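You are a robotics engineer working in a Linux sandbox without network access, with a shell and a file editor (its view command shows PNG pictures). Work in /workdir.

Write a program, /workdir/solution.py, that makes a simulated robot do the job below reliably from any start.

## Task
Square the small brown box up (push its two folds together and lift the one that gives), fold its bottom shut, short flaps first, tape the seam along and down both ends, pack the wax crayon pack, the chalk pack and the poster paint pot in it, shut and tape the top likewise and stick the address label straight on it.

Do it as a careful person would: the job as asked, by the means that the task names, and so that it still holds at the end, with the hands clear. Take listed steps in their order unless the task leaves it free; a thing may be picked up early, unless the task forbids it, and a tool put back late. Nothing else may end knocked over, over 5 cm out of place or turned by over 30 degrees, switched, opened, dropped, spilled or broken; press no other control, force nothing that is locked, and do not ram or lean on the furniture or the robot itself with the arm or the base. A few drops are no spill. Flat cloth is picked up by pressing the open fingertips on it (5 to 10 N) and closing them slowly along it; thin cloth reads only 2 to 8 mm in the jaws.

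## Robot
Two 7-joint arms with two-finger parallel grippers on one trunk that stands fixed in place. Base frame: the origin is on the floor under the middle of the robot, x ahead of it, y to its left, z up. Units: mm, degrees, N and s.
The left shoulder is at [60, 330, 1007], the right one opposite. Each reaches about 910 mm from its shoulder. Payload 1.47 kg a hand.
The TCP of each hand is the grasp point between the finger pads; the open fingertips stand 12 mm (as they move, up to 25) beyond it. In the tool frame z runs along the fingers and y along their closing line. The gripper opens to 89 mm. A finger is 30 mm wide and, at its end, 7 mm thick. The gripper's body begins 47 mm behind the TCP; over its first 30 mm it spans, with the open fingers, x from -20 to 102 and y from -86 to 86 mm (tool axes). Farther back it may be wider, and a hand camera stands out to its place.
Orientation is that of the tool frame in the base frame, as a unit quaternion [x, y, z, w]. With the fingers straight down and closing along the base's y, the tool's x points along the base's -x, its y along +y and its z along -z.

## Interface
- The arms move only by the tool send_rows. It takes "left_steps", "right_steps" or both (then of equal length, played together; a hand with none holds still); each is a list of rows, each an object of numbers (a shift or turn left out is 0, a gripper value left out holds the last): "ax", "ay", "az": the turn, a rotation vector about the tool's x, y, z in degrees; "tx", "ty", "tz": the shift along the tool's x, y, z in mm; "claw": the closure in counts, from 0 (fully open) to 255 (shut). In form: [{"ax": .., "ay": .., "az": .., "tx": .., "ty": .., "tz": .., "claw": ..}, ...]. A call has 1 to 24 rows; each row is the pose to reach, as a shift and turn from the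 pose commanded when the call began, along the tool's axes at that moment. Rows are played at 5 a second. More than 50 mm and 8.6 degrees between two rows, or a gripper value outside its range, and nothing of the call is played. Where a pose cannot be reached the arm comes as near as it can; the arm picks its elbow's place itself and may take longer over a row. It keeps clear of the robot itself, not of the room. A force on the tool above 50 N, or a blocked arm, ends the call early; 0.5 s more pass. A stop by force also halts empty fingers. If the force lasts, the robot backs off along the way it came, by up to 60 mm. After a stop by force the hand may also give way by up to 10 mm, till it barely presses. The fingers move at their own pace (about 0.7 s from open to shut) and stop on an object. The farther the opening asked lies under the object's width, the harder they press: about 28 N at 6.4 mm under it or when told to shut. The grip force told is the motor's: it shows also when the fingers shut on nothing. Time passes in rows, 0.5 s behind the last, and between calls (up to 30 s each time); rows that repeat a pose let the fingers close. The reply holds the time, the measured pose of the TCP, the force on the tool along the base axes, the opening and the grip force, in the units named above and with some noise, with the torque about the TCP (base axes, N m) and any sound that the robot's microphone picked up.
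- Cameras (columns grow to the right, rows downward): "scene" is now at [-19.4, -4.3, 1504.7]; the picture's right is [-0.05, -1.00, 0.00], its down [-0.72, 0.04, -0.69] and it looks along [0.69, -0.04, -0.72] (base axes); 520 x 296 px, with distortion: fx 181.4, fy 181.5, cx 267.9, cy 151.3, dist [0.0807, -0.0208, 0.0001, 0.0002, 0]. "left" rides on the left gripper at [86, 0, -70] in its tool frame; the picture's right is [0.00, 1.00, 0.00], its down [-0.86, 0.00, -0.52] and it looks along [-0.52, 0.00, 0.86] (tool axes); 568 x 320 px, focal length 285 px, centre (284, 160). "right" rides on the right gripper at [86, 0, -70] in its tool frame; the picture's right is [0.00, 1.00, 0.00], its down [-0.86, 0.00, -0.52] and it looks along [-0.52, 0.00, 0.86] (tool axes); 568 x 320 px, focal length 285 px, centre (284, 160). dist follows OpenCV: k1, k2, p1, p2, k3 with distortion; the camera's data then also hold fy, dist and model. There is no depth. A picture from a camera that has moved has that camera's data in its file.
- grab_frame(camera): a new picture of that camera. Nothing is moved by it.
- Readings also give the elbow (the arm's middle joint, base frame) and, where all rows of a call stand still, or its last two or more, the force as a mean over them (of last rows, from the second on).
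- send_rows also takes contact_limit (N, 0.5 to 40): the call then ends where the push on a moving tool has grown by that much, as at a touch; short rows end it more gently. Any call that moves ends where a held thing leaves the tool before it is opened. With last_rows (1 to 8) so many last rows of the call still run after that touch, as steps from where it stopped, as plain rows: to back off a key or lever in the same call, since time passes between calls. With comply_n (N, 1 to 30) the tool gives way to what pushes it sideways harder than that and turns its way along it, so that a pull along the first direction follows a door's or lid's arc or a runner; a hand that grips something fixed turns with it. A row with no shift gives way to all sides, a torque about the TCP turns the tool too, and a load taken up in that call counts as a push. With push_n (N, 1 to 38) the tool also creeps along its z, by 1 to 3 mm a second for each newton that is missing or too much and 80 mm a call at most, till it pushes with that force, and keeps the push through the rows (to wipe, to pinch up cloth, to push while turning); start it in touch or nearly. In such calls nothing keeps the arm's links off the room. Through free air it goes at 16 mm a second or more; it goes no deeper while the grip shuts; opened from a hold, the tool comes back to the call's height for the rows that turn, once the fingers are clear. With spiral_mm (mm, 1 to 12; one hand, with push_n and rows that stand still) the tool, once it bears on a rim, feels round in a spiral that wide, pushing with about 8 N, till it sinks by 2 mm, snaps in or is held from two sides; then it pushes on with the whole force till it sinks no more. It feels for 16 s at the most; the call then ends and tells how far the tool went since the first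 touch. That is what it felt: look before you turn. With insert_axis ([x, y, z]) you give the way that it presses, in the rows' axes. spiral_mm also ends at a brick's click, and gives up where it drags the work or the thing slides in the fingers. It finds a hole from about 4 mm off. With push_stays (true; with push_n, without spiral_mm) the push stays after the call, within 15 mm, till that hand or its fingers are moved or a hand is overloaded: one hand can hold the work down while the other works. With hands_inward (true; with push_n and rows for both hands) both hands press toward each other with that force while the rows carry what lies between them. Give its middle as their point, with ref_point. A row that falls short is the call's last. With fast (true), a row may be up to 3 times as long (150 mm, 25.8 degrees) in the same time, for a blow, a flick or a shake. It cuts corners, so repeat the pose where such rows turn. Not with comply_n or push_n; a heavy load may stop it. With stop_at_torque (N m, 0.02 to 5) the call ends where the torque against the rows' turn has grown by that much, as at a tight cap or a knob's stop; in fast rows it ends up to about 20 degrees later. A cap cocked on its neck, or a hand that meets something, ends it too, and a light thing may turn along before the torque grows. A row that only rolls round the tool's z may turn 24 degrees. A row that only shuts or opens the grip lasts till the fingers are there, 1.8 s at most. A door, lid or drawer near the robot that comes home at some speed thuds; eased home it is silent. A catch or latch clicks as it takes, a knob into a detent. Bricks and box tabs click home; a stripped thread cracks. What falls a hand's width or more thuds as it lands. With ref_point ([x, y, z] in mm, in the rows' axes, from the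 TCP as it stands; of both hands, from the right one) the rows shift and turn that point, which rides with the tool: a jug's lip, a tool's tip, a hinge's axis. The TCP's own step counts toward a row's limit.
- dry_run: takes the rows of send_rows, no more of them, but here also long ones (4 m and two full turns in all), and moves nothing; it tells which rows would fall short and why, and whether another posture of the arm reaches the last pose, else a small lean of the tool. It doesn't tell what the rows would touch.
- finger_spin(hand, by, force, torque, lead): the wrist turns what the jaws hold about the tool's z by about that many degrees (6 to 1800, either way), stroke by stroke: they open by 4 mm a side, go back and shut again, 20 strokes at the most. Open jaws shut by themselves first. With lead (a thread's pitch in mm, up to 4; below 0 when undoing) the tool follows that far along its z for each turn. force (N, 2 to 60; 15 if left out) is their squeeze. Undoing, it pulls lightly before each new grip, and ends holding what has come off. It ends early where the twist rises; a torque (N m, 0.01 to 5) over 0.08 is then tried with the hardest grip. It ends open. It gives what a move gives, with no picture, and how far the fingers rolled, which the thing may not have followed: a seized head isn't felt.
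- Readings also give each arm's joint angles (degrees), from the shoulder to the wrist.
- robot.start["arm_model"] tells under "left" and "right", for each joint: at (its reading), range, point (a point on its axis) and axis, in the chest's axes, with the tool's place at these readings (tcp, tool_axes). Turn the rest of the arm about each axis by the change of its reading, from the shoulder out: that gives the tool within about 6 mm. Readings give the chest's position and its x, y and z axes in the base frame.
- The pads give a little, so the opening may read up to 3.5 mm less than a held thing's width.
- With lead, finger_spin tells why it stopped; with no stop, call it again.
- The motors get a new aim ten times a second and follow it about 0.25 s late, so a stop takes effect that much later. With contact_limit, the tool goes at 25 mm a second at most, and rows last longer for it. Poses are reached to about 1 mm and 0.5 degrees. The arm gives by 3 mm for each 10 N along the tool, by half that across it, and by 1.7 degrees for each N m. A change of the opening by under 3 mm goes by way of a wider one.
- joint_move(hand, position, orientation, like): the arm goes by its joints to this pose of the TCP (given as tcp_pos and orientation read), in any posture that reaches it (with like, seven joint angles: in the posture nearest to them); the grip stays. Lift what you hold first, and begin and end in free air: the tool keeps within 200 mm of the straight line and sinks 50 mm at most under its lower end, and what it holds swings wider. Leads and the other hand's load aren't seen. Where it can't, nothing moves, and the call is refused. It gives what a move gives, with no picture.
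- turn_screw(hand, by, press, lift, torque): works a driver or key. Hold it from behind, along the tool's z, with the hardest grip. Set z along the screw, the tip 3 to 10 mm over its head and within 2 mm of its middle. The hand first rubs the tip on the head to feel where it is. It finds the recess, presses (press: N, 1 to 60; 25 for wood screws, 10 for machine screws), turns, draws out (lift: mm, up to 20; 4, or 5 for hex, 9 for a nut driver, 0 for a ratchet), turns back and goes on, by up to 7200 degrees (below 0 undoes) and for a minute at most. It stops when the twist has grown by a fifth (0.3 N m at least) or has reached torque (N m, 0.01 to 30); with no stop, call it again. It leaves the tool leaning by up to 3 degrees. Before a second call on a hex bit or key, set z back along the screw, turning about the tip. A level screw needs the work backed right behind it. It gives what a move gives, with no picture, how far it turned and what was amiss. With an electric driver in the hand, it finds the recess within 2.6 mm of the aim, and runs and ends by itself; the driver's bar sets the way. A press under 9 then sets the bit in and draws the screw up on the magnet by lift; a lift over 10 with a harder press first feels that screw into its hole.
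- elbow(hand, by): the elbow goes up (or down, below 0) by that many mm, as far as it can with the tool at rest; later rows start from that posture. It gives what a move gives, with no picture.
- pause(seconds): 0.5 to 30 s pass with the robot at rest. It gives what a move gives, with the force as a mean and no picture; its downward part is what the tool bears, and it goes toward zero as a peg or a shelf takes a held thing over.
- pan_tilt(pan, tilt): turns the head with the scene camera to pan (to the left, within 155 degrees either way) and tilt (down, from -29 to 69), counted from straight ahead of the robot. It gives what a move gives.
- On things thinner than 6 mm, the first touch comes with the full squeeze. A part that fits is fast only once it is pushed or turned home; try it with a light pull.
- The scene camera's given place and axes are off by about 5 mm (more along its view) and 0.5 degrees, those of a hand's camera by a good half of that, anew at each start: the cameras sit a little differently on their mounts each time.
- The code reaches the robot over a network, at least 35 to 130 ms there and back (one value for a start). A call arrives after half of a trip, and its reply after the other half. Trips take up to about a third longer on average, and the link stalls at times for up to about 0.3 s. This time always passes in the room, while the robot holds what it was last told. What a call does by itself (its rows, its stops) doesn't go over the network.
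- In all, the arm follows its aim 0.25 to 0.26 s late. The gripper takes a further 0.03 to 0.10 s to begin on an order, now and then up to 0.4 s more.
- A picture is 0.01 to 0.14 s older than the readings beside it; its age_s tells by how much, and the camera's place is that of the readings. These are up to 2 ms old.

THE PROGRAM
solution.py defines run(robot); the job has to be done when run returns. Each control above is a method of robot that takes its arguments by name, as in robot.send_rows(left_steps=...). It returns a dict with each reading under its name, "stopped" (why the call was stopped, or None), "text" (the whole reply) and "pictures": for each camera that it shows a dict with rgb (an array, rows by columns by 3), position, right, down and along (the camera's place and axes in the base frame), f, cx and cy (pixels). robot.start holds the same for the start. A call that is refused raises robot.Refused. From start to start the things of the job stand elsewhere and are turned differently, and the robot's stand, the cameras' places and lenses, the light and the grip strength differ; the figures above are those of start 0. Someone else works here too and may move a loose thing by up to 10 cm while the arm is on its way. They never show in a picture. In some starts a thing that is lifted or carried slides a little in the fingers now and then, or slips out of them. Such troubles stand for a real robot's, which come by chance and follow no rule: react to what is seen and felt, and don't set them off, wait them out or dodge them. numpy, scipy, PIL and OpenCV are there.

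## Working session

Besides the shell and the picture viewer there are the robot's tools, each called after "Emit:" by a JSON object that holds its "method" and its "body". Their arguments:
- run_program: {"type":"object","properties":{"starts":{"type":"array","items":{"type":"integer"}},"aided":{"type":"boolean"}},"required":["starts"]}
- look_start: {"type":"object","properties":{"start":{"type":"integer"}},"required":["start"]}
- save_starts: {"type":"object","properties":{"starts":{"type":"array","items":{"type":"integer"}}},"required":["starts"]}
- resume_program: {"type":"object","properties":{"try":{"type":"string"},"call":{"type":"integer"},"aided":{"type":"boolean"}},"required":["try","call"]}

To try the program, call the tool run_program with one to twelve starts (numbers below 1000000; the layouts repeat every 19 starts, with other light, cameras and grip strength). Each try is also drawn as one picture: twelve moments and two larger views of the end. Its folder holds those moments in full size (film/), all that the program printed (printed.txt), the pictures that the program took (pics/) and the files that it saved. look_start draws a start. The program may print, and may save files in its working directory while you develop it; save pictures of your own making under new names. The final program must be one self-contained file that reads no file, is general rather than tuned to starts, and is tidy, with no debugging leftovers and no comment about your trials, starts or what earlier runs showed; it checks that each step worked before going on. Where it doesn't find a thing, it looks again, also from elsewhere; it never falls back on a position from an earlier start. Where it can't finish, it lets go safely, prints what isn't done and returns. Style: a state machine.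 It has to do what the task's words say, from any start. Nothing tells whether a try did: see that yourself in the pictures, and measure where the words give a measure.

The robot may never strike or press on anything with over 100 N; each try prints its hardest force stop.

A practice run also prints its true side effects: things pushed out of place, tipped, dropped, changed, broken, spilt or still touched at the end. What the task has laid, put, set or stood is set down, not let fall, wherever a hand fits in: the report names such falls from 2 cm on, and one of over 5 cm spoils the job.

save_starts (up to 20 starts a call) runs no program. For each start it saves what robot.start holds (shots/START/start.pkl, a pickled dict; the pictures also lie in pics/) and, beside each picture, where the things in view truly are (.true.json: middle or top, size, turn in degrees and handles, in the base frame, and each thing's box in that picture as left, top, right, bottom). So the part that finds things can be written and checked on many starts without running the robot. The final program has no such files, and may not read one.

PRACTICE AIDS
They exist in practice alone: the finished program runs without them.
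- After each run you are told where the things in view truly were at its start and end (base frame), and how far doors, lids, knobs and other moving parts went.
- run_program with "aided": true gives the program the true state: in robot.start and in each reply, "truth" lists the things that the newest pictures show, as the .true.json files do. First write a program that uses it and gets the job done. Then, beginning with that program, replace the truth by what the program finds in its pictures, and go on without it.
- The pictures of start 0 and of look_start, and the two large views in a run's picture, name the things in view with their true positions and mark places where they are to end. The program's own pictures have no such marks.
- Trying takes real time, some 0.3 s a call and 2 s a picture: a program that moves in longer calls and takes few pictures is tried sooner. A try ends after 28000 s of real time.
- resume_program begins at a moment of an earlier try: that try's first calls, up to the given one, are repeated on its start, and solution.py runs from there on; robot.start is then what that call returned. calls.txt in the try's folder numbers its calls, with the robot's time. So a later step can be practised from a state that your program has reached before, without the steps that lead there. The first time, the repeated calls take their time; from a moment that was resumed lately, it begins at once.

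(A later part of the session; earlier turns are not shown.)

Emit:
{"method": "run_program", "body": {"starts": [324,325,326,327,328,329,330,331,332,333]}}

```text
start 324: the program ran to its end; ended at 1130 s after 534 calls; force stops 0; side effects: none; picture: runs/091_start324/film.png
truly, at the start (base frame, mm): small brown box middle [657.0, -293.0, 734.0], turned -93.0 degrees; wax crayon pack middle [592.0, -68.0, 741.0], turned 75.0 degrees; small brown box inside top [612.0, -290.0, 810.0], turned -93.0 degrees; chalk pack middle [578.0, 50.0, 748.0], turned -8.0 degrees; poster paint pot middle [554.0, 138.0, 758.0], turned -7.0 degrees; address label middle [806.0, -21.0, 805.0], turned -72.0 degrees; small brown box back bottom flap middle [560.0, -437.0, 743.0], turned to 0.0 degrees (shut 90.0, open 0.0); small brown box front bottom flap middle [568.0, -288.0, 734.0], turned to 0.0 degrees (shut 90.0, open 0.0); small brown box left bottom flap middle [574.0, -253.0, 740.0], turned to 0.0 degrees (shut 90.0, open 0.0); small brown box back wall middle [648.0, -442.0, 743.0], turned to 178.0 degrees (shut 90.0, open 0.0); small brown box left wall middle [658.0, -258.0, 740.0], turned to 2.0 degrees (shut 90.0, open 0.0)
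truly, at the end (base frame, mm): small brown box middle [668.0, -186.0, 784.0], turned -34.0 degrees; address label middle [649.0, -219.0, 837.0], turned -123.0 degrees; small brown box back top flap middle [599.0, -279.0, 835.0], turned to 89.9 degrees (shut 90.0, open 0.0); small brown box back wall middle [578.0, -310.0, 784.0], turned to 88.2 degrees (shut 90.0, open 0.0); label feeder middle [807.0, -21.0, 767.0], turned -72.0 degrees; small brown box right top flap middle [685.0, -288.0, 831.0], turned to 89.9 degrees (shut 90.0, open 0.0); small brown box left top flap middle [561.0, -208.0, 831.0], turned to 89.9 degrees (shut 90.0, open 0.0); small brown box front top flap middle [647.0, -217.0, 835.0], turned to 90.3 degrees (shut 90.0, open 0.0); small yellow t-shirt middle [731.0, 460.0, 737.0]; small brown box right wall middle [716.0, -311.0, 784.0], turned to 91.8 degrees (shut 90.0, open 0.0); small brown box left wall middle [530.0, -185.0, 784.0], turned to 91.8 degrees (shut 90.0, open 0.0); red tape gun middle [709.0, -668.0, 759.0], turned 11.0 degrees
truly, parts that move: small brown box back bottom flap turns from 90 (shut) to 0 (open) degrees: 0 at the start, -1.9 to 90.3 on the way, 90 at the end; small brown box front bottom flap turns from 90 (shut) to 0 (open) degrees: 0 at the start, 0 to 90.3 on the way, 90 at the end; small brown box left bottom flap turns from 90 (shut) to 0 (open) degrees: 0 at the start, 0 to 97 on the way, 89.7 at the end; small brown box back wall turns from 90 (shut) to 0 (open) degrees: 178 at the start, 47.8 to 178 on the way, 88.2 at the end; small brown box left wall turns from 90 (shut) to 0 (open) degrees: 2 at the start, 2 to 132.2 on the way, 91.8 at the end; small brown box back top flap turns from 90 (shut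) to 0 (open) degrees: 0 at the start, -26 to 90.3 on the way, 89.9 at the end; small brown box front top flap turns from 90 (shut) to 0 (open) degrees: 0 at the start, -26.1 to 90.3 on the way, 90.3 at the end; small brown box left top flap turns from 90 (shut) to 0 (open) degrees: 0 at the start, 0 to 97.5 on the way, 89.9 at the end
fetch: the right hand lost its load

start 325: the program ran to its end; ended at 1098 s after 507 calls; force stops 0; side effects: none; picture: runs/091_start325/film.png
truly, at the start (base frame, mm): small brown box middle [696.0, -184.0, 734.0], turned -85.0 degrees; wax crayon pack middle [560.0, -35.0, 742.0], turned 94.0 degrees; small brown box inside top [652.0, -188.0, 810.0], turned -85.0 degrees; chalk pack middle [580.0, 71.0, 748.0], turned 134.0 degrees; poster paint pot middle [569.0, 198.0, 758.0], turned -113.0 degrees; address label middle [858.0, 16.0, 805.0], turned -108.0 degrees; small brown box front bottom flap middle [608.0, -192.0, 734.0], turned to 0.0 degrees (shut 90.0, open 0.0); small brown box back bottom flap middle [621.0, -341.0, 743.0], turned to 0.0 degrees (shut 90.0, open 0.0); small brown box left bottom flap middle [609.0, -157.0, 740.0], turned to 0.0 degrees (shut 90.0, open 0.0); small brown box left wall middle [693.0, -149.0, 740.0], turned to 2.0 degrees (shut 90.0, open 0.0); small brown box back wall middle [709.0, -334.0, 743.0], turned to 178.0 degrees (shut 90.0, open 0.0); small brown box left top flap middle [778.0, -142.0, 740.0], turned to 0.0 degrees (shut 90.0, open 0.0); small brown box front top flap middle [785.0, -177.0, 734.0], turned to 0.0 degrees (shut 90.0, open 0.0); small brown box back top flap middle [798.0, -326.0, 743.0], turned to 0.0 degrees (shut 90.0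, open 0.0)
truly, at the end (base frame, mm): small brown box middle [671.0, -162.0, 784.0], turned -34.0 degrees; address label middle [651.0, -194.0, 837.0], turned -125.0 degrees; small brown box back top flap middle [601.0, -254.0, 835.0], turned to 89.9 degrees (shut 90.0, open 0.0); small brown box back wall middle [579.0, -286.0, 784.0], turned to 87.6 degrees (shut 90.0, open 0.0); label feeder middle [857.0, 16.0, 767.0], turned -108.0 degrees; small brown box left top flap middle [563.0, -184.0, 831.0], turned to 89.9 degrees (shut 90.0, open 0.0); small brown box front top flap middle [649.0, -194.0, 835.0], turned to 90.3 degrees (shut 90.0, open 0.0); small brown box left wall middle [533.0, -161.0, 784.0], turned to 92.4 degrees (shut 90.0, open 0.0); small brown box right wall middle [718.0, -287.0, 784.0], turned to 92.4 degrees (shut 90.0, open 0.0)
truly, parts that move: small brown box front bottom flap turns from 90 (shut) to 0 (open) degrees: 0 at the start, 0 to 90.3 on the way, 90 at the end; small brown box back bottom flap turns from 90 (shut) to 0 (open) degrees: 0 at the start, -2 to 90.3 on the way, 90 at the end; small brown box left bottom flap turns from 90 (shut) to 0 (open) degrees: 0 at the start, 0 to 99.4 on the way, 89.7 at the end; small brown box left wall turns from 90 (shut) to 0 (open) degrees: 2 at the start, 2 to 133.4 on the way, 92.4 at the end; small brown box back wall turns from 90 (shut) to 0 (open) degrees: 178 at the start, 46.6 to 178 on the way, 87.6 at the end; small brown box left top flap turns from 90 (shut) to 0 (open) degrees: 0 at the start, 0 to 98.7 on the way, 89.9 at the end; small brown box front top flap turns from 90 (shut) to 0 (open) degrees: 0 at the start, -26.2 to 90.3 on the way, 90.3 at the end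; small brown box back top flap turns from 90 (shut) to 0 (open) degrees: 0 at the start, -23.6 to 90.3 on the way, 89.9 at the end

start 326: the program ran to its end; ended at 1117 s after 536 calls; force stops 0; side effects: none; picture: runs/091_start326/film.png
truly, at the start (base frame, mm): small brown box middle [642.0, -189.0, 734.0], turned -89.0 degrees; wax crayon pack middle [640.0, 253.0, 741.0], turned 77.0 degrees; small brown box inside top [598.0, -190.0, 810.0], turned -89.0 degrees; chalk pack middle [619.0, 123.0, 748.0], turned -59.0 degrees; poster paint pot middle [714.0, -24.0, 758.0], turned 130.0 degrees; address label middle [843.0, 58.0, 805.0], turned -90.0 degrees; small brown box left bottom flap middle [557.0, -155.0, 740.0], turned to 0.0 degrees (shut 90.0, open 0.0); small brown box front bottom flap middle [554.0, -191.0, 734.0], turned to 0.0 degrees (shut 90.0, open 0.0); small brown box back bottom flap middle [556.0, -340.0, 743.0], turned to 0.0 degrees (shut 90.0, open 0.0); small brown box left wall middle [642.0, -154.0, 740.0], turned to 2.0 degrees (shut 90.0, open 0.0); small brown box back wall middle [645.0, -339.0, 743.0], turned to 178.0 degrees (shut 90.0, open 0.0); small brown box left top flap middle [727.0, -153.0, 740.0], turned to 0.0 degrees (shut 90.0, open 0.0)
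truly, at the end (base frame, mm): small brown box middle [666.0, -163.0, 784.0], turned -34.0 degrees; address label middle [648.0, -196.0, 837.0], turned -124.0 degrees; label feeder middle [843.0, 58.0, 767.0], turned -90.0 degrees; small brown box back top flap middle [599.0, -257.0, 835.0], turned to 89.9 degrees (shut 90.0, open 0.0); small brown box back wall middle [578.0, -289.0, 784.0], turned to 89.0 degrees (shut 90.0, open 0.0); small brown box left top flap middle [560.0, -186.0, 831.0], turned to 90.0 degrees (shut 90.0, open 0.0); small brown box front top flap middle [644.0, -194.0, 835.0], turned to 90.3 degrees (shut 90.0, open 0.0); small brown box left wall middle [529.0, -164.0, 784.0], turned to 91.0 degrees (shut 90.0, open 0.0); small brown box right wall middle [715.0, -288.0, 784.0], turned to 91.0 degrees (shut 90.0, open 0.0); red tape gun middle [730.0, -565.0, 759.0], turned 9.0 degrees
truly, parts that move: small brown box left bottom flap turns from 90 (shut) to 0 (open) degrees: 0 at the start, 0 to 98.7 on the way, 89.7 at the end; small brown box front bottom flap turns from 90 (shut) to 0 (open) degrees: 0 at the start, -1.1 to 90.3 on the way, 90 at the end; small brown box back bottom flap turns from 90 (shut) to 0 (open) degrees: 0 at the start, -2 to 90.3 on the way, 90 at the end; small brown box left wall turns from 90 (shut) to 0 (open) degrees: 2 at the start, 2 to 132.5 on the way, 91 at the end; small brown box back wall turns from 90 (shut) to 0 (open) degrees: 178 at the start, 47.5 to 178 on the way, 89 at the end; small brown box left top flap turns from 90 (shut) to 0 (open) degrees: 0 at the start, 0 to 98.2 on the way, 90 at the end; small brown box back top flap turns from 90 (shut) to 0 (open) degrees: 0 at the start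, -25 to 90.3 on the way, 89.9 at the end; small brown box front top flap turns from 90 (shut) to 0 (open) degrees: 0 at the start, -26.6 to 90.3 on the way, 90.3 at the end

start 327: the program ran to its end; ended at 1102 s after 516 calls; force stops 0; side effects: none; picture: runs/091_start327/film.png
truly, at the start (base frame, mm): small brown box middle [644.0, -275.0, 734.0], turned -59.0 degrees; wax crayon pack middle [555.0, 53.0, 741.0], turned 116.0 degrees; small brown box inside top [605.0, -298.0, 810.0], turned -59.0 degrees; chalk pack middle [743.0, 209.0, 748.0], turned -41.0 degrees; poster paint pot middle [639.0, -38.0, 758.0], turned -5.0 degrees; address label middle [685.0, 70.0, 805.0], turned -91.0 degrees; small brown box left bottom flap middle [553.0, -289.0, 740.0], turned to 0.0 degrees (shut 90.0, open 0.0); small brown box front bottom flap middle [568.0, -321.0, 734.0], turned to 0.0 degrees (shut 90.0, open 0.0); small brown box left wall middle [626.0, -245.0, 740.0], turned to 2.0 degrees (shut 90.0, open 0.0); small brown box back bottom flap middle [645.0, -450.0, 743.0], turned to 0.0 degrees (shut 90.0, open 0.0); label feeder middle [686.0, 70.0, 767.0], turned -91.0 degrees; small brown box back wall middle [721.0, -404.0, 743.0], turned to 178.0 degrees (shut 90.0, open 0.0); small brown box left top flap middle [698.0, -201.0, 740.0], turned to 0.0 degrees (shut 90.0, open 0.0); small brown box front top flap middle [720.0, -229.0, 734.0], turned to 0.0 degrees (shut 90.0, open 0.0); small brown box back top flap middle [797.0, -358.0, 743.0], turned to 0.0 degrees (shut 90.0, open 0.0); red tape gun middle [706.0, -617.0, 759.0], turned 0.0 degrees
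truly, at the end (base frame, mm): small brown box middle [665.0, -181.0, 784.0], turned -34.0 degrees; address label middle [646.0, -214.0, 837.0], turned -124.0 degrees; label feeder middle [685.0, 70.0, 767.0], turned -91.0 degrees; small brown box back top flap middle [600.0, -276.0, 835.0], turned to 89.9 degrees (shut 90.0, open 0.0); small brown box back wall middle [579.0, -308.0, 784.0], turned to 89.8 degrees (shut 90.0, open 0.0); small brown box left top flap middle [561.0, -204.0, 831.0], turned to 90.0 degrees (shut 90.0, open 0.0); small brown box front top flap middle [644.0, -212.0, 835.0], turned to 90.3 degrees (shut 90.0, open 0.0); small brown box left wall middle [529.0, -182.0, 784.0], turned to 90.2 degrees (shut 90.0, open 0.0); red tape gun middle [708.0, -617.0, 759.0], turned 0.0 degrees; small yellow t-shirt middle [731.0, 510.0, 737.0]
truly, parts that move: small brown box left bottom flap turns from 90 (shut) to 0 (open) degrees: 0 at the start, 0 to 100 on the way, 89.7 at the end; small brown box front bottom flap turns from 90 (shut) to 0 (open) degrees: 0 at the start, 0 to 90.3 on the way, 90 at the end; small brown box left wall turns from 90 (shut) to 0 (open) degrees: 2 at the start, 2 to 132.4 on the way, 90.2 at the end; small brown box back bottom flap turns from 90 (shut) to 0 (open) degrees: 0 at the start, -2 to 90.3 on the way, 90 at the end; small brown box back wall turns from 90 (shut) to 0 (open) degrees: 178 at the start, 47.6 to 178 on the way, 89.8 at the end; small brown box left top flap turns from 90 (shut) to 0 (open) degrees: 0 at the start, 0 to 97.6 on the way, 90 at the end; small brown box front top flap turns from 90 (shut) to 0 (open) degrees: 0 at the start, -26.8 to 90.3 on the way, 90.3 at the end; small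 brown box back top flap turns from 90 (shut) to 0 (open) degrees: 0 at the start, -24.9 to 90.3 on the way, 89.9 at the end

start 328: the program ran to its end; ended at 1092 s after 515 calls; force stops 0; side effects: none; picture: runs/091_start328/film.png
truly, at the start (base frame, mm): wax crayon pack middle [602.0, 27.0, 741.0], turned 25.0 degrees; small brown box inside top [676.0, -171.0, 810.0], turned -122.0 degrees; chalk pack middle [625.0, 203.0, 748.0], turned -165.0 degrees; poster paint pot middle [777.0, 191.0, 758.0], turned -68.0 degrees; address label middle [797.0, 54.0, 805.0], turned -80.0 degrees; small brown box back bottom flap middle [559.0, -275.0, 743.0], turned to 0.0 degrees (shut 90.0, open 0.0); small brown box right bottom flap middle [544.0, -307.0, 736.0], turned to -0.0 degrees (shut 90.0, open 0.0); small brown box back wall middle [635.0, -322.0, 743.0], turned to 178.0 degrees (shut 90.0, open 0.0); small brown box front bottom flap middle [638.0, -148.0, 734.0], turned to 0.0 degrees (shut 90.0, open 0.0); small brown box left bottom flap middle [660.0, -120.0, 740.0], turned to 0.0 degrees (shut 90.0, open 0.0); small brown box back top flap middle [710.0, -369.0, 743.0], turned to 0.0 degrees (shut 90.0, open 0.0); small brown box left wall middle [732.0, -165.0, 740.0], turned to 2.0 degrees (shut 90.0, open 0.0); small brown box front top flap middle [789.0, -241.0, 734.0], turned to 0.0 degrees (shut 90.0, open 0.0); small brown box left top flap middle [804.0, -210.0, 740.0], turned to 0.0 degrees (shut 90.0, open 0.0)
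truly, at the end (base frame, mm): small brown box middle [666.0, -158.0, 784.0], turned -35.0 degrees; address label middle [647.0, -192.0, 837.0], turned -125.0 degrees; label feeder middle [797.0, 54.0, 767.0], turned -80.0 degrees; small brown box back top flap middle [598.0, -251.0, 835.0], turned to 89.9 degrees (shut 90.0, open 0.0); small brown box back wall middle [576.0, -283.0, 784.0], turned to 89.1 degrees (shut 90.0, open 0.0); small brown box left top flap middle [560.0, -179.0, 831.0], turned to 89.9 degrees (shut 90.0, open 0.0); small brown box front top flap middle [644.0, -189.0, 835.0], turned to 90.3 degrees (shut 90.0, open 0.0); small brown box left wall middle [529.0, -156.0, 784.0], turned to 90.9 degrees (shut 90.0, open 0.0); small brown box right wall middle [712.0, -284.0, 784.0], turned to 90.9 degrees (shut 90.0, open 0.0); red tape gun middle [754.0, -558.0, 759.0], turned 21.0 degrees
truly, parts that move: small brown box back bottom flap turns from 90 (shut) to 0 (open) degrees: 0 at the start, -1.9 to 90.3 on the way, 90 at the end; small brown box right bottom flap turns from 90 (shut) to 0 (open) degrees: -0 at the start, -0 to 96.5 on the way, 89.7 at the end; small brown box back wall turns from 90 (shut) to 0 (open) degrees: 178 at the start, 47.2 to 178 on the way, 89.1 at the end; small brown box front bottom flap turns from 90 (shut) to 0 (open) degrees: 0 at the start, 0 to 90.3 on the way, 90 at the end; small brown box left bottom flap turns from 90 (shut) to 0 (open) degrees: 0 at the start, 0 to 97.9 on the way, 89.7 at the end; small brown box back top flap turns from 90 (shut) to 0 (open) degrees: 0 at the start, -23.8 to 90.3 on the way, 89.9 at the end; small brown box left wall turns from 90 (shut) to 0 (open) degrees: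 2 at the start, 2 to 132.8 on the way, 90.9 at the end; small brown box front top flap turns from 90 (shut) to 0 (open) degrees: 0 at the start, -27.5 to 90.3 on the way, 90.3 at the end

start 329: the program ran to its end; ended at 1147 s after 539 calls; force stops 0; side effects: none; picture: runs/091_start329/film.png
truly, at the start (base frame, mm): small brown box middle [650.0, -237.0, 734.0], turned -88.0 degrees; wax crayon pack middle [640.0, 20.0, 741.0], turned -79.0 degrees; small brown box inside top [605.0, -238.0, 810.0], turned -88.0 degrees; chalk pack middle [605.0, 132.0, 748.0], turned -140.0 degrees; poster paint pot middle [592.0, 230.0, 758.0], turned -124.0 degrees; address label middle [803.0, 42.0, 805.0], turned -78.0 degrees; small brown box left bottom flap middle [564.0, -205.0, 740.0], turned to 0.0 degrees (shut 90.0, open 0.0); small brown box front bottom flap middle [561.0, -240.0, 734.0], turned to 0.0 degrees (shut 90.0, open 0.0); small brown box left wall middle [649.0, -202.0, 740.0], turned to 2.0 degrees (shut 90.0, open 0.0); small brown box back bottom flap middle [566.0, -390.0, 743.0], turned to 0.0 degrees (shut 90.0, open 0.0); small brown box back wall middle [655.0, -387.0, 743.0], turned to 178.0 degrees (shut 90.0, open 0.0); small brown box left top flap middle [734.0, -199.0, 740.0], turned to 0.0 degrees (shut 90.0, open 0.0); small brown box front top flap middle [739.0, -234.0, 734.0], turned to 0.0 degrees (shut 90.0, open 0.0)
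truly, at the end (base frame, mm): small brown box middle [666.0, -158.0, 784.0], turned -32.0 degrees; address label middle [651.0, -192.0, 837.0], turned -122.0 degrees; label feeder middle [799.0, 43.0, 767.0], turned -77.0 degrees; small brown box back top flap middle [604.0, -256.0, 835.0], turned to 89.9 degrees (shut 90.0, open 0.0); small brown box back wall middle [584.0, -288.0, 784.0], turned to 89.9 degrees (shut 90.0, open 0.0); small brown box left top flap middle [562.0, -184.0, 831.0], turned to 90.0 degrees (shut 90.0, open 0.0); small brown box front top flap middle [646.0, -190.0, 835.0], turned to 90.3 degrees (shut 90.0, open 0.0); small brown box left wall middle [530.0, -163.0, 784.0], turned to 90.1 degrees (shut 90.0, open 0.0); small brown box right wall middle [719.0, -283.0, 784.0], turned to 90.1 degrees (shut 90.0, open 0.0)
truly, parts that move: small brown box left bottom flap turns from 90 (shut) to 0 (open) degrees: 0 at the start, 0 to 98.5 on the way, 89.7 at the end; small brown box front bottom flap turns from 90 (shut) to 0 (open) degrees: 0 at the start, 0 to 90.3 on the way, 90 at the end; small brown box left wall turns from 90 (shut) to 0 (open) degrees: 2 at the start, 2 to 132.1 on the way, 90.1 at the end; small brown box back bottom flap turns from 90 (shut) to 0 (open) degrees: 0 at the start, -2 to 90.3 on the way, 90 at the end; small brown box back wall turns from 90 (shut) to 0 (open) degrees: 178 at the start, 47.9 to 178 on the way, 89.9 at the end; small brown box left top flap turns from 90 (shut) to 0 (open) degrees: 0 at the start, 0 to 99 on the way, 90 at the end; small brown box front top flap turns from 90 (shut) to 0 (open) degrees: 0 at the start, -24.2 to 90.3 on the way, 90.3 at the end; small brown box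 back top flap turns from 90 (shut) to 0 (open) degrees: 0 at the start, -26.4 to 90.3 on the way, 89.9 at the end

start 330: the program ran to its end; ended at 1207 s after 583 calls; force stops 0; side effects: none; picture: runs/091_start330/film.png
truly, at the start (base frame, mm): small brown box middle [664.0, -192.0, 734.0], turned -80.0 degrees; wax crayon pack middle [692.0, 10.0, 741.0], turned -84.0 degrees; small brown box inside top [620.0, -199.0, 810.0], turned -80.0 degrees; chalk pack middle [654.0, 100.0, 748.0], turned 76.0 degrees; poster paint pot middle [763.0, 204.0, 758.0], turned 111.0 degrees; address label middle [875.0, 45.0, 805.0], turned -94.0 degrees; small brown box left bottom flap middle [575.0, -172.0, 740.0], turned to 0.0 degrees (shut 90.0, open 0.0); small brown box front bottom flap middle [577.0, -207.0, 734.0], turned to 0.0 degrees (shut 90.0, open 0.0); small brown box left wall middle [658.0, -157.0, 740.0], turned to 2.0 degrees (shut 90.0, open 0.0); small brown box back bottom flap middle [603.0, -355.0, 743.0], turned to 0.0 degrees (shut 90.0, open 0.0); small brown box back wall middle [690.0, -339.0, 743.0], turned to 178.0 degrees (shut 90.0, open 0.0); small brown box left top flap middle [742.0, -142.0, 740.0], turned to 0.0 degrees (shut 90.0, open 0.0)
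truly, at the end (base frame, mm): small brown box middle [696.0, -155.0, 784.0], turned -33.0 degrees; address label middle [677.0, -190.0, 837.0], turned -122.0 degrees; small brown box back top flap middle [630.0, -250.0, 835.0], turned to 89.9 degrees (shut 90.0, open 0.0); label feeder middle [875.0, 45.0, 767.0], turned -94.0 degrees; small brown box back wall middle [609.0, -282.0, 784.0], turned to 88.5 degrees (shut 90.0, open 0.0); small brown box left top flap middle [590.0, -180.0, 831.0], turned to 89.9 degrees (shut 90.0, open 0.0); small brown box left wall middle [559.0, -158.0, 784.0], turned to 91.5 degrees (shut 90.0, open 0.0); small brown box front top flap middle [676.0, -187.0, 835.0], turned to 90.3 degrees (shut 90.0, open 0.0); small brown box right wall middle [747.0, -280.0, 784.0], turned to 91.5 degrees (shut 90.0, open 0.0); red tape gun middle [772.0, -545.0, 759.0], turned 20.0 degrees
truly, parts that move: small brown box left bottom flap turns from 90 (shut) to 0 (open) degrees: 0 at the start, 0 to 97.2 on the way, 89.7 at the end; small brown box front bottom flap turns from 90 (shut) to 0 (open) degrees: 0 at the start, 0 to 90.3 on the way, 90 at the end; small brown box left wall turns from 90 (shut) to 0 (open) degrees: 2 at the start, 2 to 131.8 on the way, 91.5 at the end; small brown box back bottom flap turns from 90 (shut) to 0 (open) degrees: 0 at the start, -2 to 90.3 on the way, 90 at the end; small brown box back wall turns from 90 (shut) to 0 (open) degrees: 178 at the start, 48.2 to 178 on the way, 88.5 at the end; small brown box left top flap turns from 90 (shut) to 0 (open) degrees: 0 at the start, 0 to 98.1 on the way, 89.9 at the end; small brown box back top flap turns from 90 (shut) to 0 (open) degrees: 0 at the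 start, -26.2 to 90.3 on the way, 89.9 at the end; small brown box front top flap turns from 90 (shut) to 0 (open) degrees: 0 at the start, -24.7 to 90.3 on the way, 90.3 at the end
fetch: the left hand lost its load

start 331: the program ran to its end; ended at 1067 s after 508 calls; force stops 0; side effects: none; picture: runs/091_start331/film.png
truly, at the start (base frame, mm): small brown box middle [676.0, -198.0, 734.0], turned -99.0 degrees; wax crayon pack middle [585.0, 63.0, 741.0], turned 53.0 degrees; small brown box inside top [632.0, -191.0, 810.0], turned -99.0 degrees; chalk pack middle [708.0, 87.0, 748.0], turned 180.0 degrees; poster paint pot middle [683.0, 223.0, 758.0], turned 171.0 degrees; address label middle [838.0, 50.0, 805.0], turned -92.0 degrees; small brown box front bottom flap middle [588.0, -184.0, 734.0], turned to 0.0 degrees (shut 90.0, open 0.0); small brown box left bottom flap middle [598.0, -150.0, 740.0], turned to 0.0 degrees (shut 90.0, open 0.0); small brown box back bottom flap middle [565.0, -332.0, 743.0], turned to 0.0 degrees (shut 90.0, open 0.0); small brown box left wall middle [681.0, -164.0, 740.0], turned to 2.0 degrees (shut 90.0, open 0.0); small brown box back wall middle [652.0, -346.0, 743.0], turned to 178.0 degrees (shut 90.0, open 0.0)
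truly, at the end (base frame, mm): small brown box middle [668.0, -161.0, 784.0], turned -34.0 degrees; address label middle [652.0, -194.0, 837.0], turned -125.0 degrees; label feeder middle [838.0, 50.0, 767.0], turned -92.0 degrees; small brown box back top flap middle [599.0, -254.0, 835.0], turned to 89.9 degrees (shut 90.0, open 0.0); small brown box back wall middle [578.0, -285.0, 784.0], turned to 88.2 degrees (shut 90.0, open 0.0); small brown box left top flap middle [562.0, -183.0, 831.0], turned to 89.9 degrees (shut 90.0, open 0.0); small brown box front top flap middle [647.0, -193.0, 835.0], turned to 90.3 degrees (shut 90.0, open 0.0); small brown box left wall middle [531.0, -160.0, 784.0], turned to 91.8 degrees (shut 90.0, open 0.0); small brown box right wall middle [715.0, -287.0, 784.0], turned to 91.8 degrees (shut 90.0, open 0.0); red tape gun middle [766.0, -551.0, 759.0], turned 11.0 degrees
truly, parts that move: small brown box front bottom flap turns from 90 (shut) to 0 (open) degrees: 0 at the start, 0 to 90.3 on the way, 90 at the end; small brown box left bottom flap turns from 90 (shut) to 0 (open) degrees: 0 at the start, 0 to 98.5 on the way, 89.7 at the end; small brown box back bottom flap turns from 90 (shut) to 0 (open) degrees: 0 at the start, -2 to 90.3 on the way, 90 at the end; small brown box left wall turns from 90 (shut) to 0 (open) degrees: 2 at the start, 2 to 132.1 on the way, 91.8 at the end; small brown box back wall turns from 90 (shut) to 0 (open) degrees: 178 at the start, 47.9 to 178 on the way, 88.2 at the end; small brown box back top flap turns from 90 (shut) to 0 (open) degrees: 0 at the start, -25.4 to 90.3 on the way, 89.9 at the end; small brown box front top flap turns from 90 (shut) to 0 (open) degrees: 0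 at the start, -25.9 to 90.3 on the way, 90.3 at the end; small brown box left top flap turns from 90 (shut) to 0 (open) degrees: 0 at the start, 0 to 99.3 on the way, 89.9 at the end

start 332: the program ran to its end; ended at 1083 s after 483 calls; force stops 0; side effects: none; picture: runs/091_start332/film.png
truly, at the start (base frame, mm): wax crayon pack middle [599.0, -76.0, 741.0], turned -131.0 degrees; small brown box inside top [600.0, -285.0, 810.0], turned -103.0 degrees; chalk pack middle [576.0, 18.0, 748.0], turned -90.0 degrees; poster paint pot middle [671.0, 133.0, 758.0], turned 75.0 degrees; address label middle [847.0, -72.0, 805.0], turned -122.0 degrees; small brown box back bottom flap middle [522.0, -421.0, 743.0], turned to 0.0 degrees (shut 90.0, open 0.0); small brown box front bottom flap middle [556.0, -275.0, 734.0], turned to 0.0 degrees (shut 90.0, open 0.0); small brown box left bottom flap middle [568.0, -242.0, 740.0], turned to 0.0 degrees (shut 90.0, open 0.0); small brown box back wall middle [609.0, -441.0, 743.0], turned to 178.0 degrees (shut 90.0, open 0.0); small brown box left wall middle [651.0, -261.0, 740.0], turned to 2.0 degrees (shut 90.0, open 0.0); small brown box back top flap middle [695.0, -461.0, 743.0], turned to 0.0 degrees (shut 90.0, open 0.0); small brown box front top flap middle [729.0, -316.0, 734.0], turned to 0.0 degrees (shut 90.0, open 0.0); small brown box left top flap middle [734.0, -280.0, 740.0], turned to 0.0 degrees (shut 90.0, open 0.0)
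truly, at the end (base frame, mm): small brown box middle [667.0, -199.0, 784.0], turned -34.0 degrees; address label middle [650.0, -229.0, 837.0], turned -124.0 degrees; small brown box back top flap middle [597.0, -291.0, 835.0], turned to 89.9 degrees (shut 90.0, open 0.0); small brown box back wall middle [576.0, -323.0, 784.0], turned to 87.6 degrees (shut 90.0, open 0.0); small brown box left top flap middle [560.0, -221.0, 831.0], turned to 89.9 degrees (shut 90.0, open 0.0); small brown box right top flap middle [683.0, -301.0, 831.0], turned to 89.9 degrees (shut 90.0, open 0.0); small brown box front top flap middle [646.0, -231.0, 835.0], turned to 90.3 degrees (shut 90.0, open 0.0); small yellow t-shirt middle [731.0, 460.0, 737.0]; small brown box right wall middle [714.0, -324.0, 784.0], turned to 92.4 degrees (shut 90.0, open 0.0); small brown box left wall middle [529.0, -198.0, 784.0], turned to 92.4 degrees (shut 90.0, open 0.0); label feeder middle [848.0, -72.0, 767.0], turned -122.0 degrees
truly, parts that move: small brown box back bottom flap turns from 90 (shut) to 0 (open) degrees: 0 at the start, -1.9 to 90.3 on the way, 90 at the end; small brown box front bottom flap turns from 90 (shut) to 0 (open) degrees: 0 at the start, 0 to 90.3 on the way, 90 at the end; small brown box left bottom flap turns from 90 (shut) to 0 (open) degrees: 0 at the start, 0 to 97 on the way, 89.7 at the end; small brown box back wall turns from 90 (shut) to 0 (open) degrees: 178 at the start, 47 to 178 on the way, 87.6 at the end; small brown box left wall turns from 90 (shut) to 0 (open) degrees: 2 at the start, 2 to 133 on the way, 92.4 at the end; small brown box back top flap turns from 90 (shut) to 0 (open) degrees: 0 at the start, -25.8 to 90.3 on the way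, 89.9 at the end; small brown box front top flap turns from 90 (shut) to 0 (open) degrees: 0 at the start, -25.1 to 90.3 on the way, 90.3 at the end; small brown box left top flap turns from 90 (shut) to 0 (open) degrees: 0 at the start, 0 to 98.1 on the way, 89.9 at the end

start 333: the program ran to its end; ended at 1097 s after 506 calls; force stops 0; side effects: none; picture: runs/091_start333/film.png
truly, at the start (base frame, mm): small brown box middle [673.0, -185.0, 734.0], turned -90.0 degrees; wax crayon pack middle [663.0, 132.0, 741.0], turned -177.0 degrees; small brown box inside top [628.0, -185.0, 810.0], turned -90.0 degrees; chalk pack middle [573.0, 219.0, 748.0], turned -21.0 degrees; poster paint pot middle [577.0, 93.0, 758.0], turned -10.0 degrees; address label middle [803.0, 40.0, 805.0], turned -90.0 degrees; small brown box front bottom flap middle [584.0, -185.0, 734.0], turned to 0.0 degrees (shut 90.0, open 0.0); small brown box left bottom flap middle [588.0, -150.0, 740.0], turned to 0.0 degrees (shut 90.0, open 0.0); small brown box back bottom flap middle [584.0, -335.0, 743.0], turned to 0.0 degrees (shut 90.0, open 0.0); small brown box left wall middle [673.0, -150.0, 740.0], turned to 2.0 degrees (shut 90.0, open 0.0); small brown box back wall middle [673.0, -335.0, 743.0], turned to 178.0 degrees (shut 90.0, open 0.0)
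truly, at the end (base frame, mm): small brown box middle [666.0, -166.0, 784.0], turned -34.0 degrees; address label middle [649.0, -201.0, 837.0], turned -125.0 degrees; label feeder middle [803.0, 40.0, 767.0], turned -90.0 degrees; small brown box back top flap middle [599.0, -260.0, 835.0], turned to 89.9 degrees (shut 90.0, open 0.0); small brown box back wall middle [577.0, -291.0, 784.0], turned to 89.0 degrees (shut 90.0, open 0.0); small brown box left top flap middle [560.0, -188.0, 831.0], turned to 89.9 degrees (shut 90.0, open 0.0); small brown box front top flap middle [645.0, -198.0, 835.0], turned to 90.3 degrees (shut 90.0, open 0.0); small brown box left wall middle [529.0, -166.0, 784.0], turned to 91.0 degrees (shut 90.0, open 0.0); red tape gun middle [708.0, -550.0, 759.0], turned 10.0 degrees; small brown box right wall middle [714.0, -292.0, 784.0], turned to 91.0 degrees (shut 90.0, open 0.0)
truly, parts that move: small brown box front bottom flap turns from 90 (shut) to 0 (open) degrees: 0 at the start, 0 to 90.3 on the way, 90 at the end; small brown box left bottom flap turns from 90 (shut) to 0 (open) degrees: 0 at the start, 0 to 98.9 on the way, 89.7 at the end; small brown box back bottom flap turns from 90 (shut) to 0 (open) degrees: 0 at the start, -2 to 90.3 on the way, 90 at the end; small brown box left wall turns from 90 (shut) to 0 (open) degrees: 2 at the start, 2 to 132.7 on the way, 91 at the end; small brown box back wall turns from 90 (shut) to 0 (open) degrees: 178 at the start, 47.3 to 178 on the way, 89 at the end; small brown box back top flap turns from 90 (shut) to 0 (open) degrees: 0 at the start, -25.9 to 90.3 on the way, 89.9 at the end; small brown box front top flap turns from 90 (shut) to 0 (open) degrees: 0 at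 the start, -27.4 to 90.3 on the way, 90.3 at the end; small brown box left top flap turns from 90 (shut) to 0 (open) degrees: 0 at the start, 0 to 100 on the way, 89.9 at the end
```

```bash
cd /workdir && dev/py dev/verify.py /tmp/m091a.png runs/091_start324 runs/091_start325 runs/091_start326 runs/091_start327 runs/091_start328 && dev/py dev/verify.py /tmp/m091b.png runs/091_start329 runs/091_start330 runs/091_start331 runs/091_start332 runs/091_start333; for i in 324 325 326 327 328 329 330 331 332 333; do echo "$i: $(cat runs/091_start$i/printed.txt)"; done
```

```text
324: fetch: the right hand lost its load
325: 
326: 
327: 
328: 
329: 
330: fetch: the left hand lost its load
331: 
332: 
333: 
```

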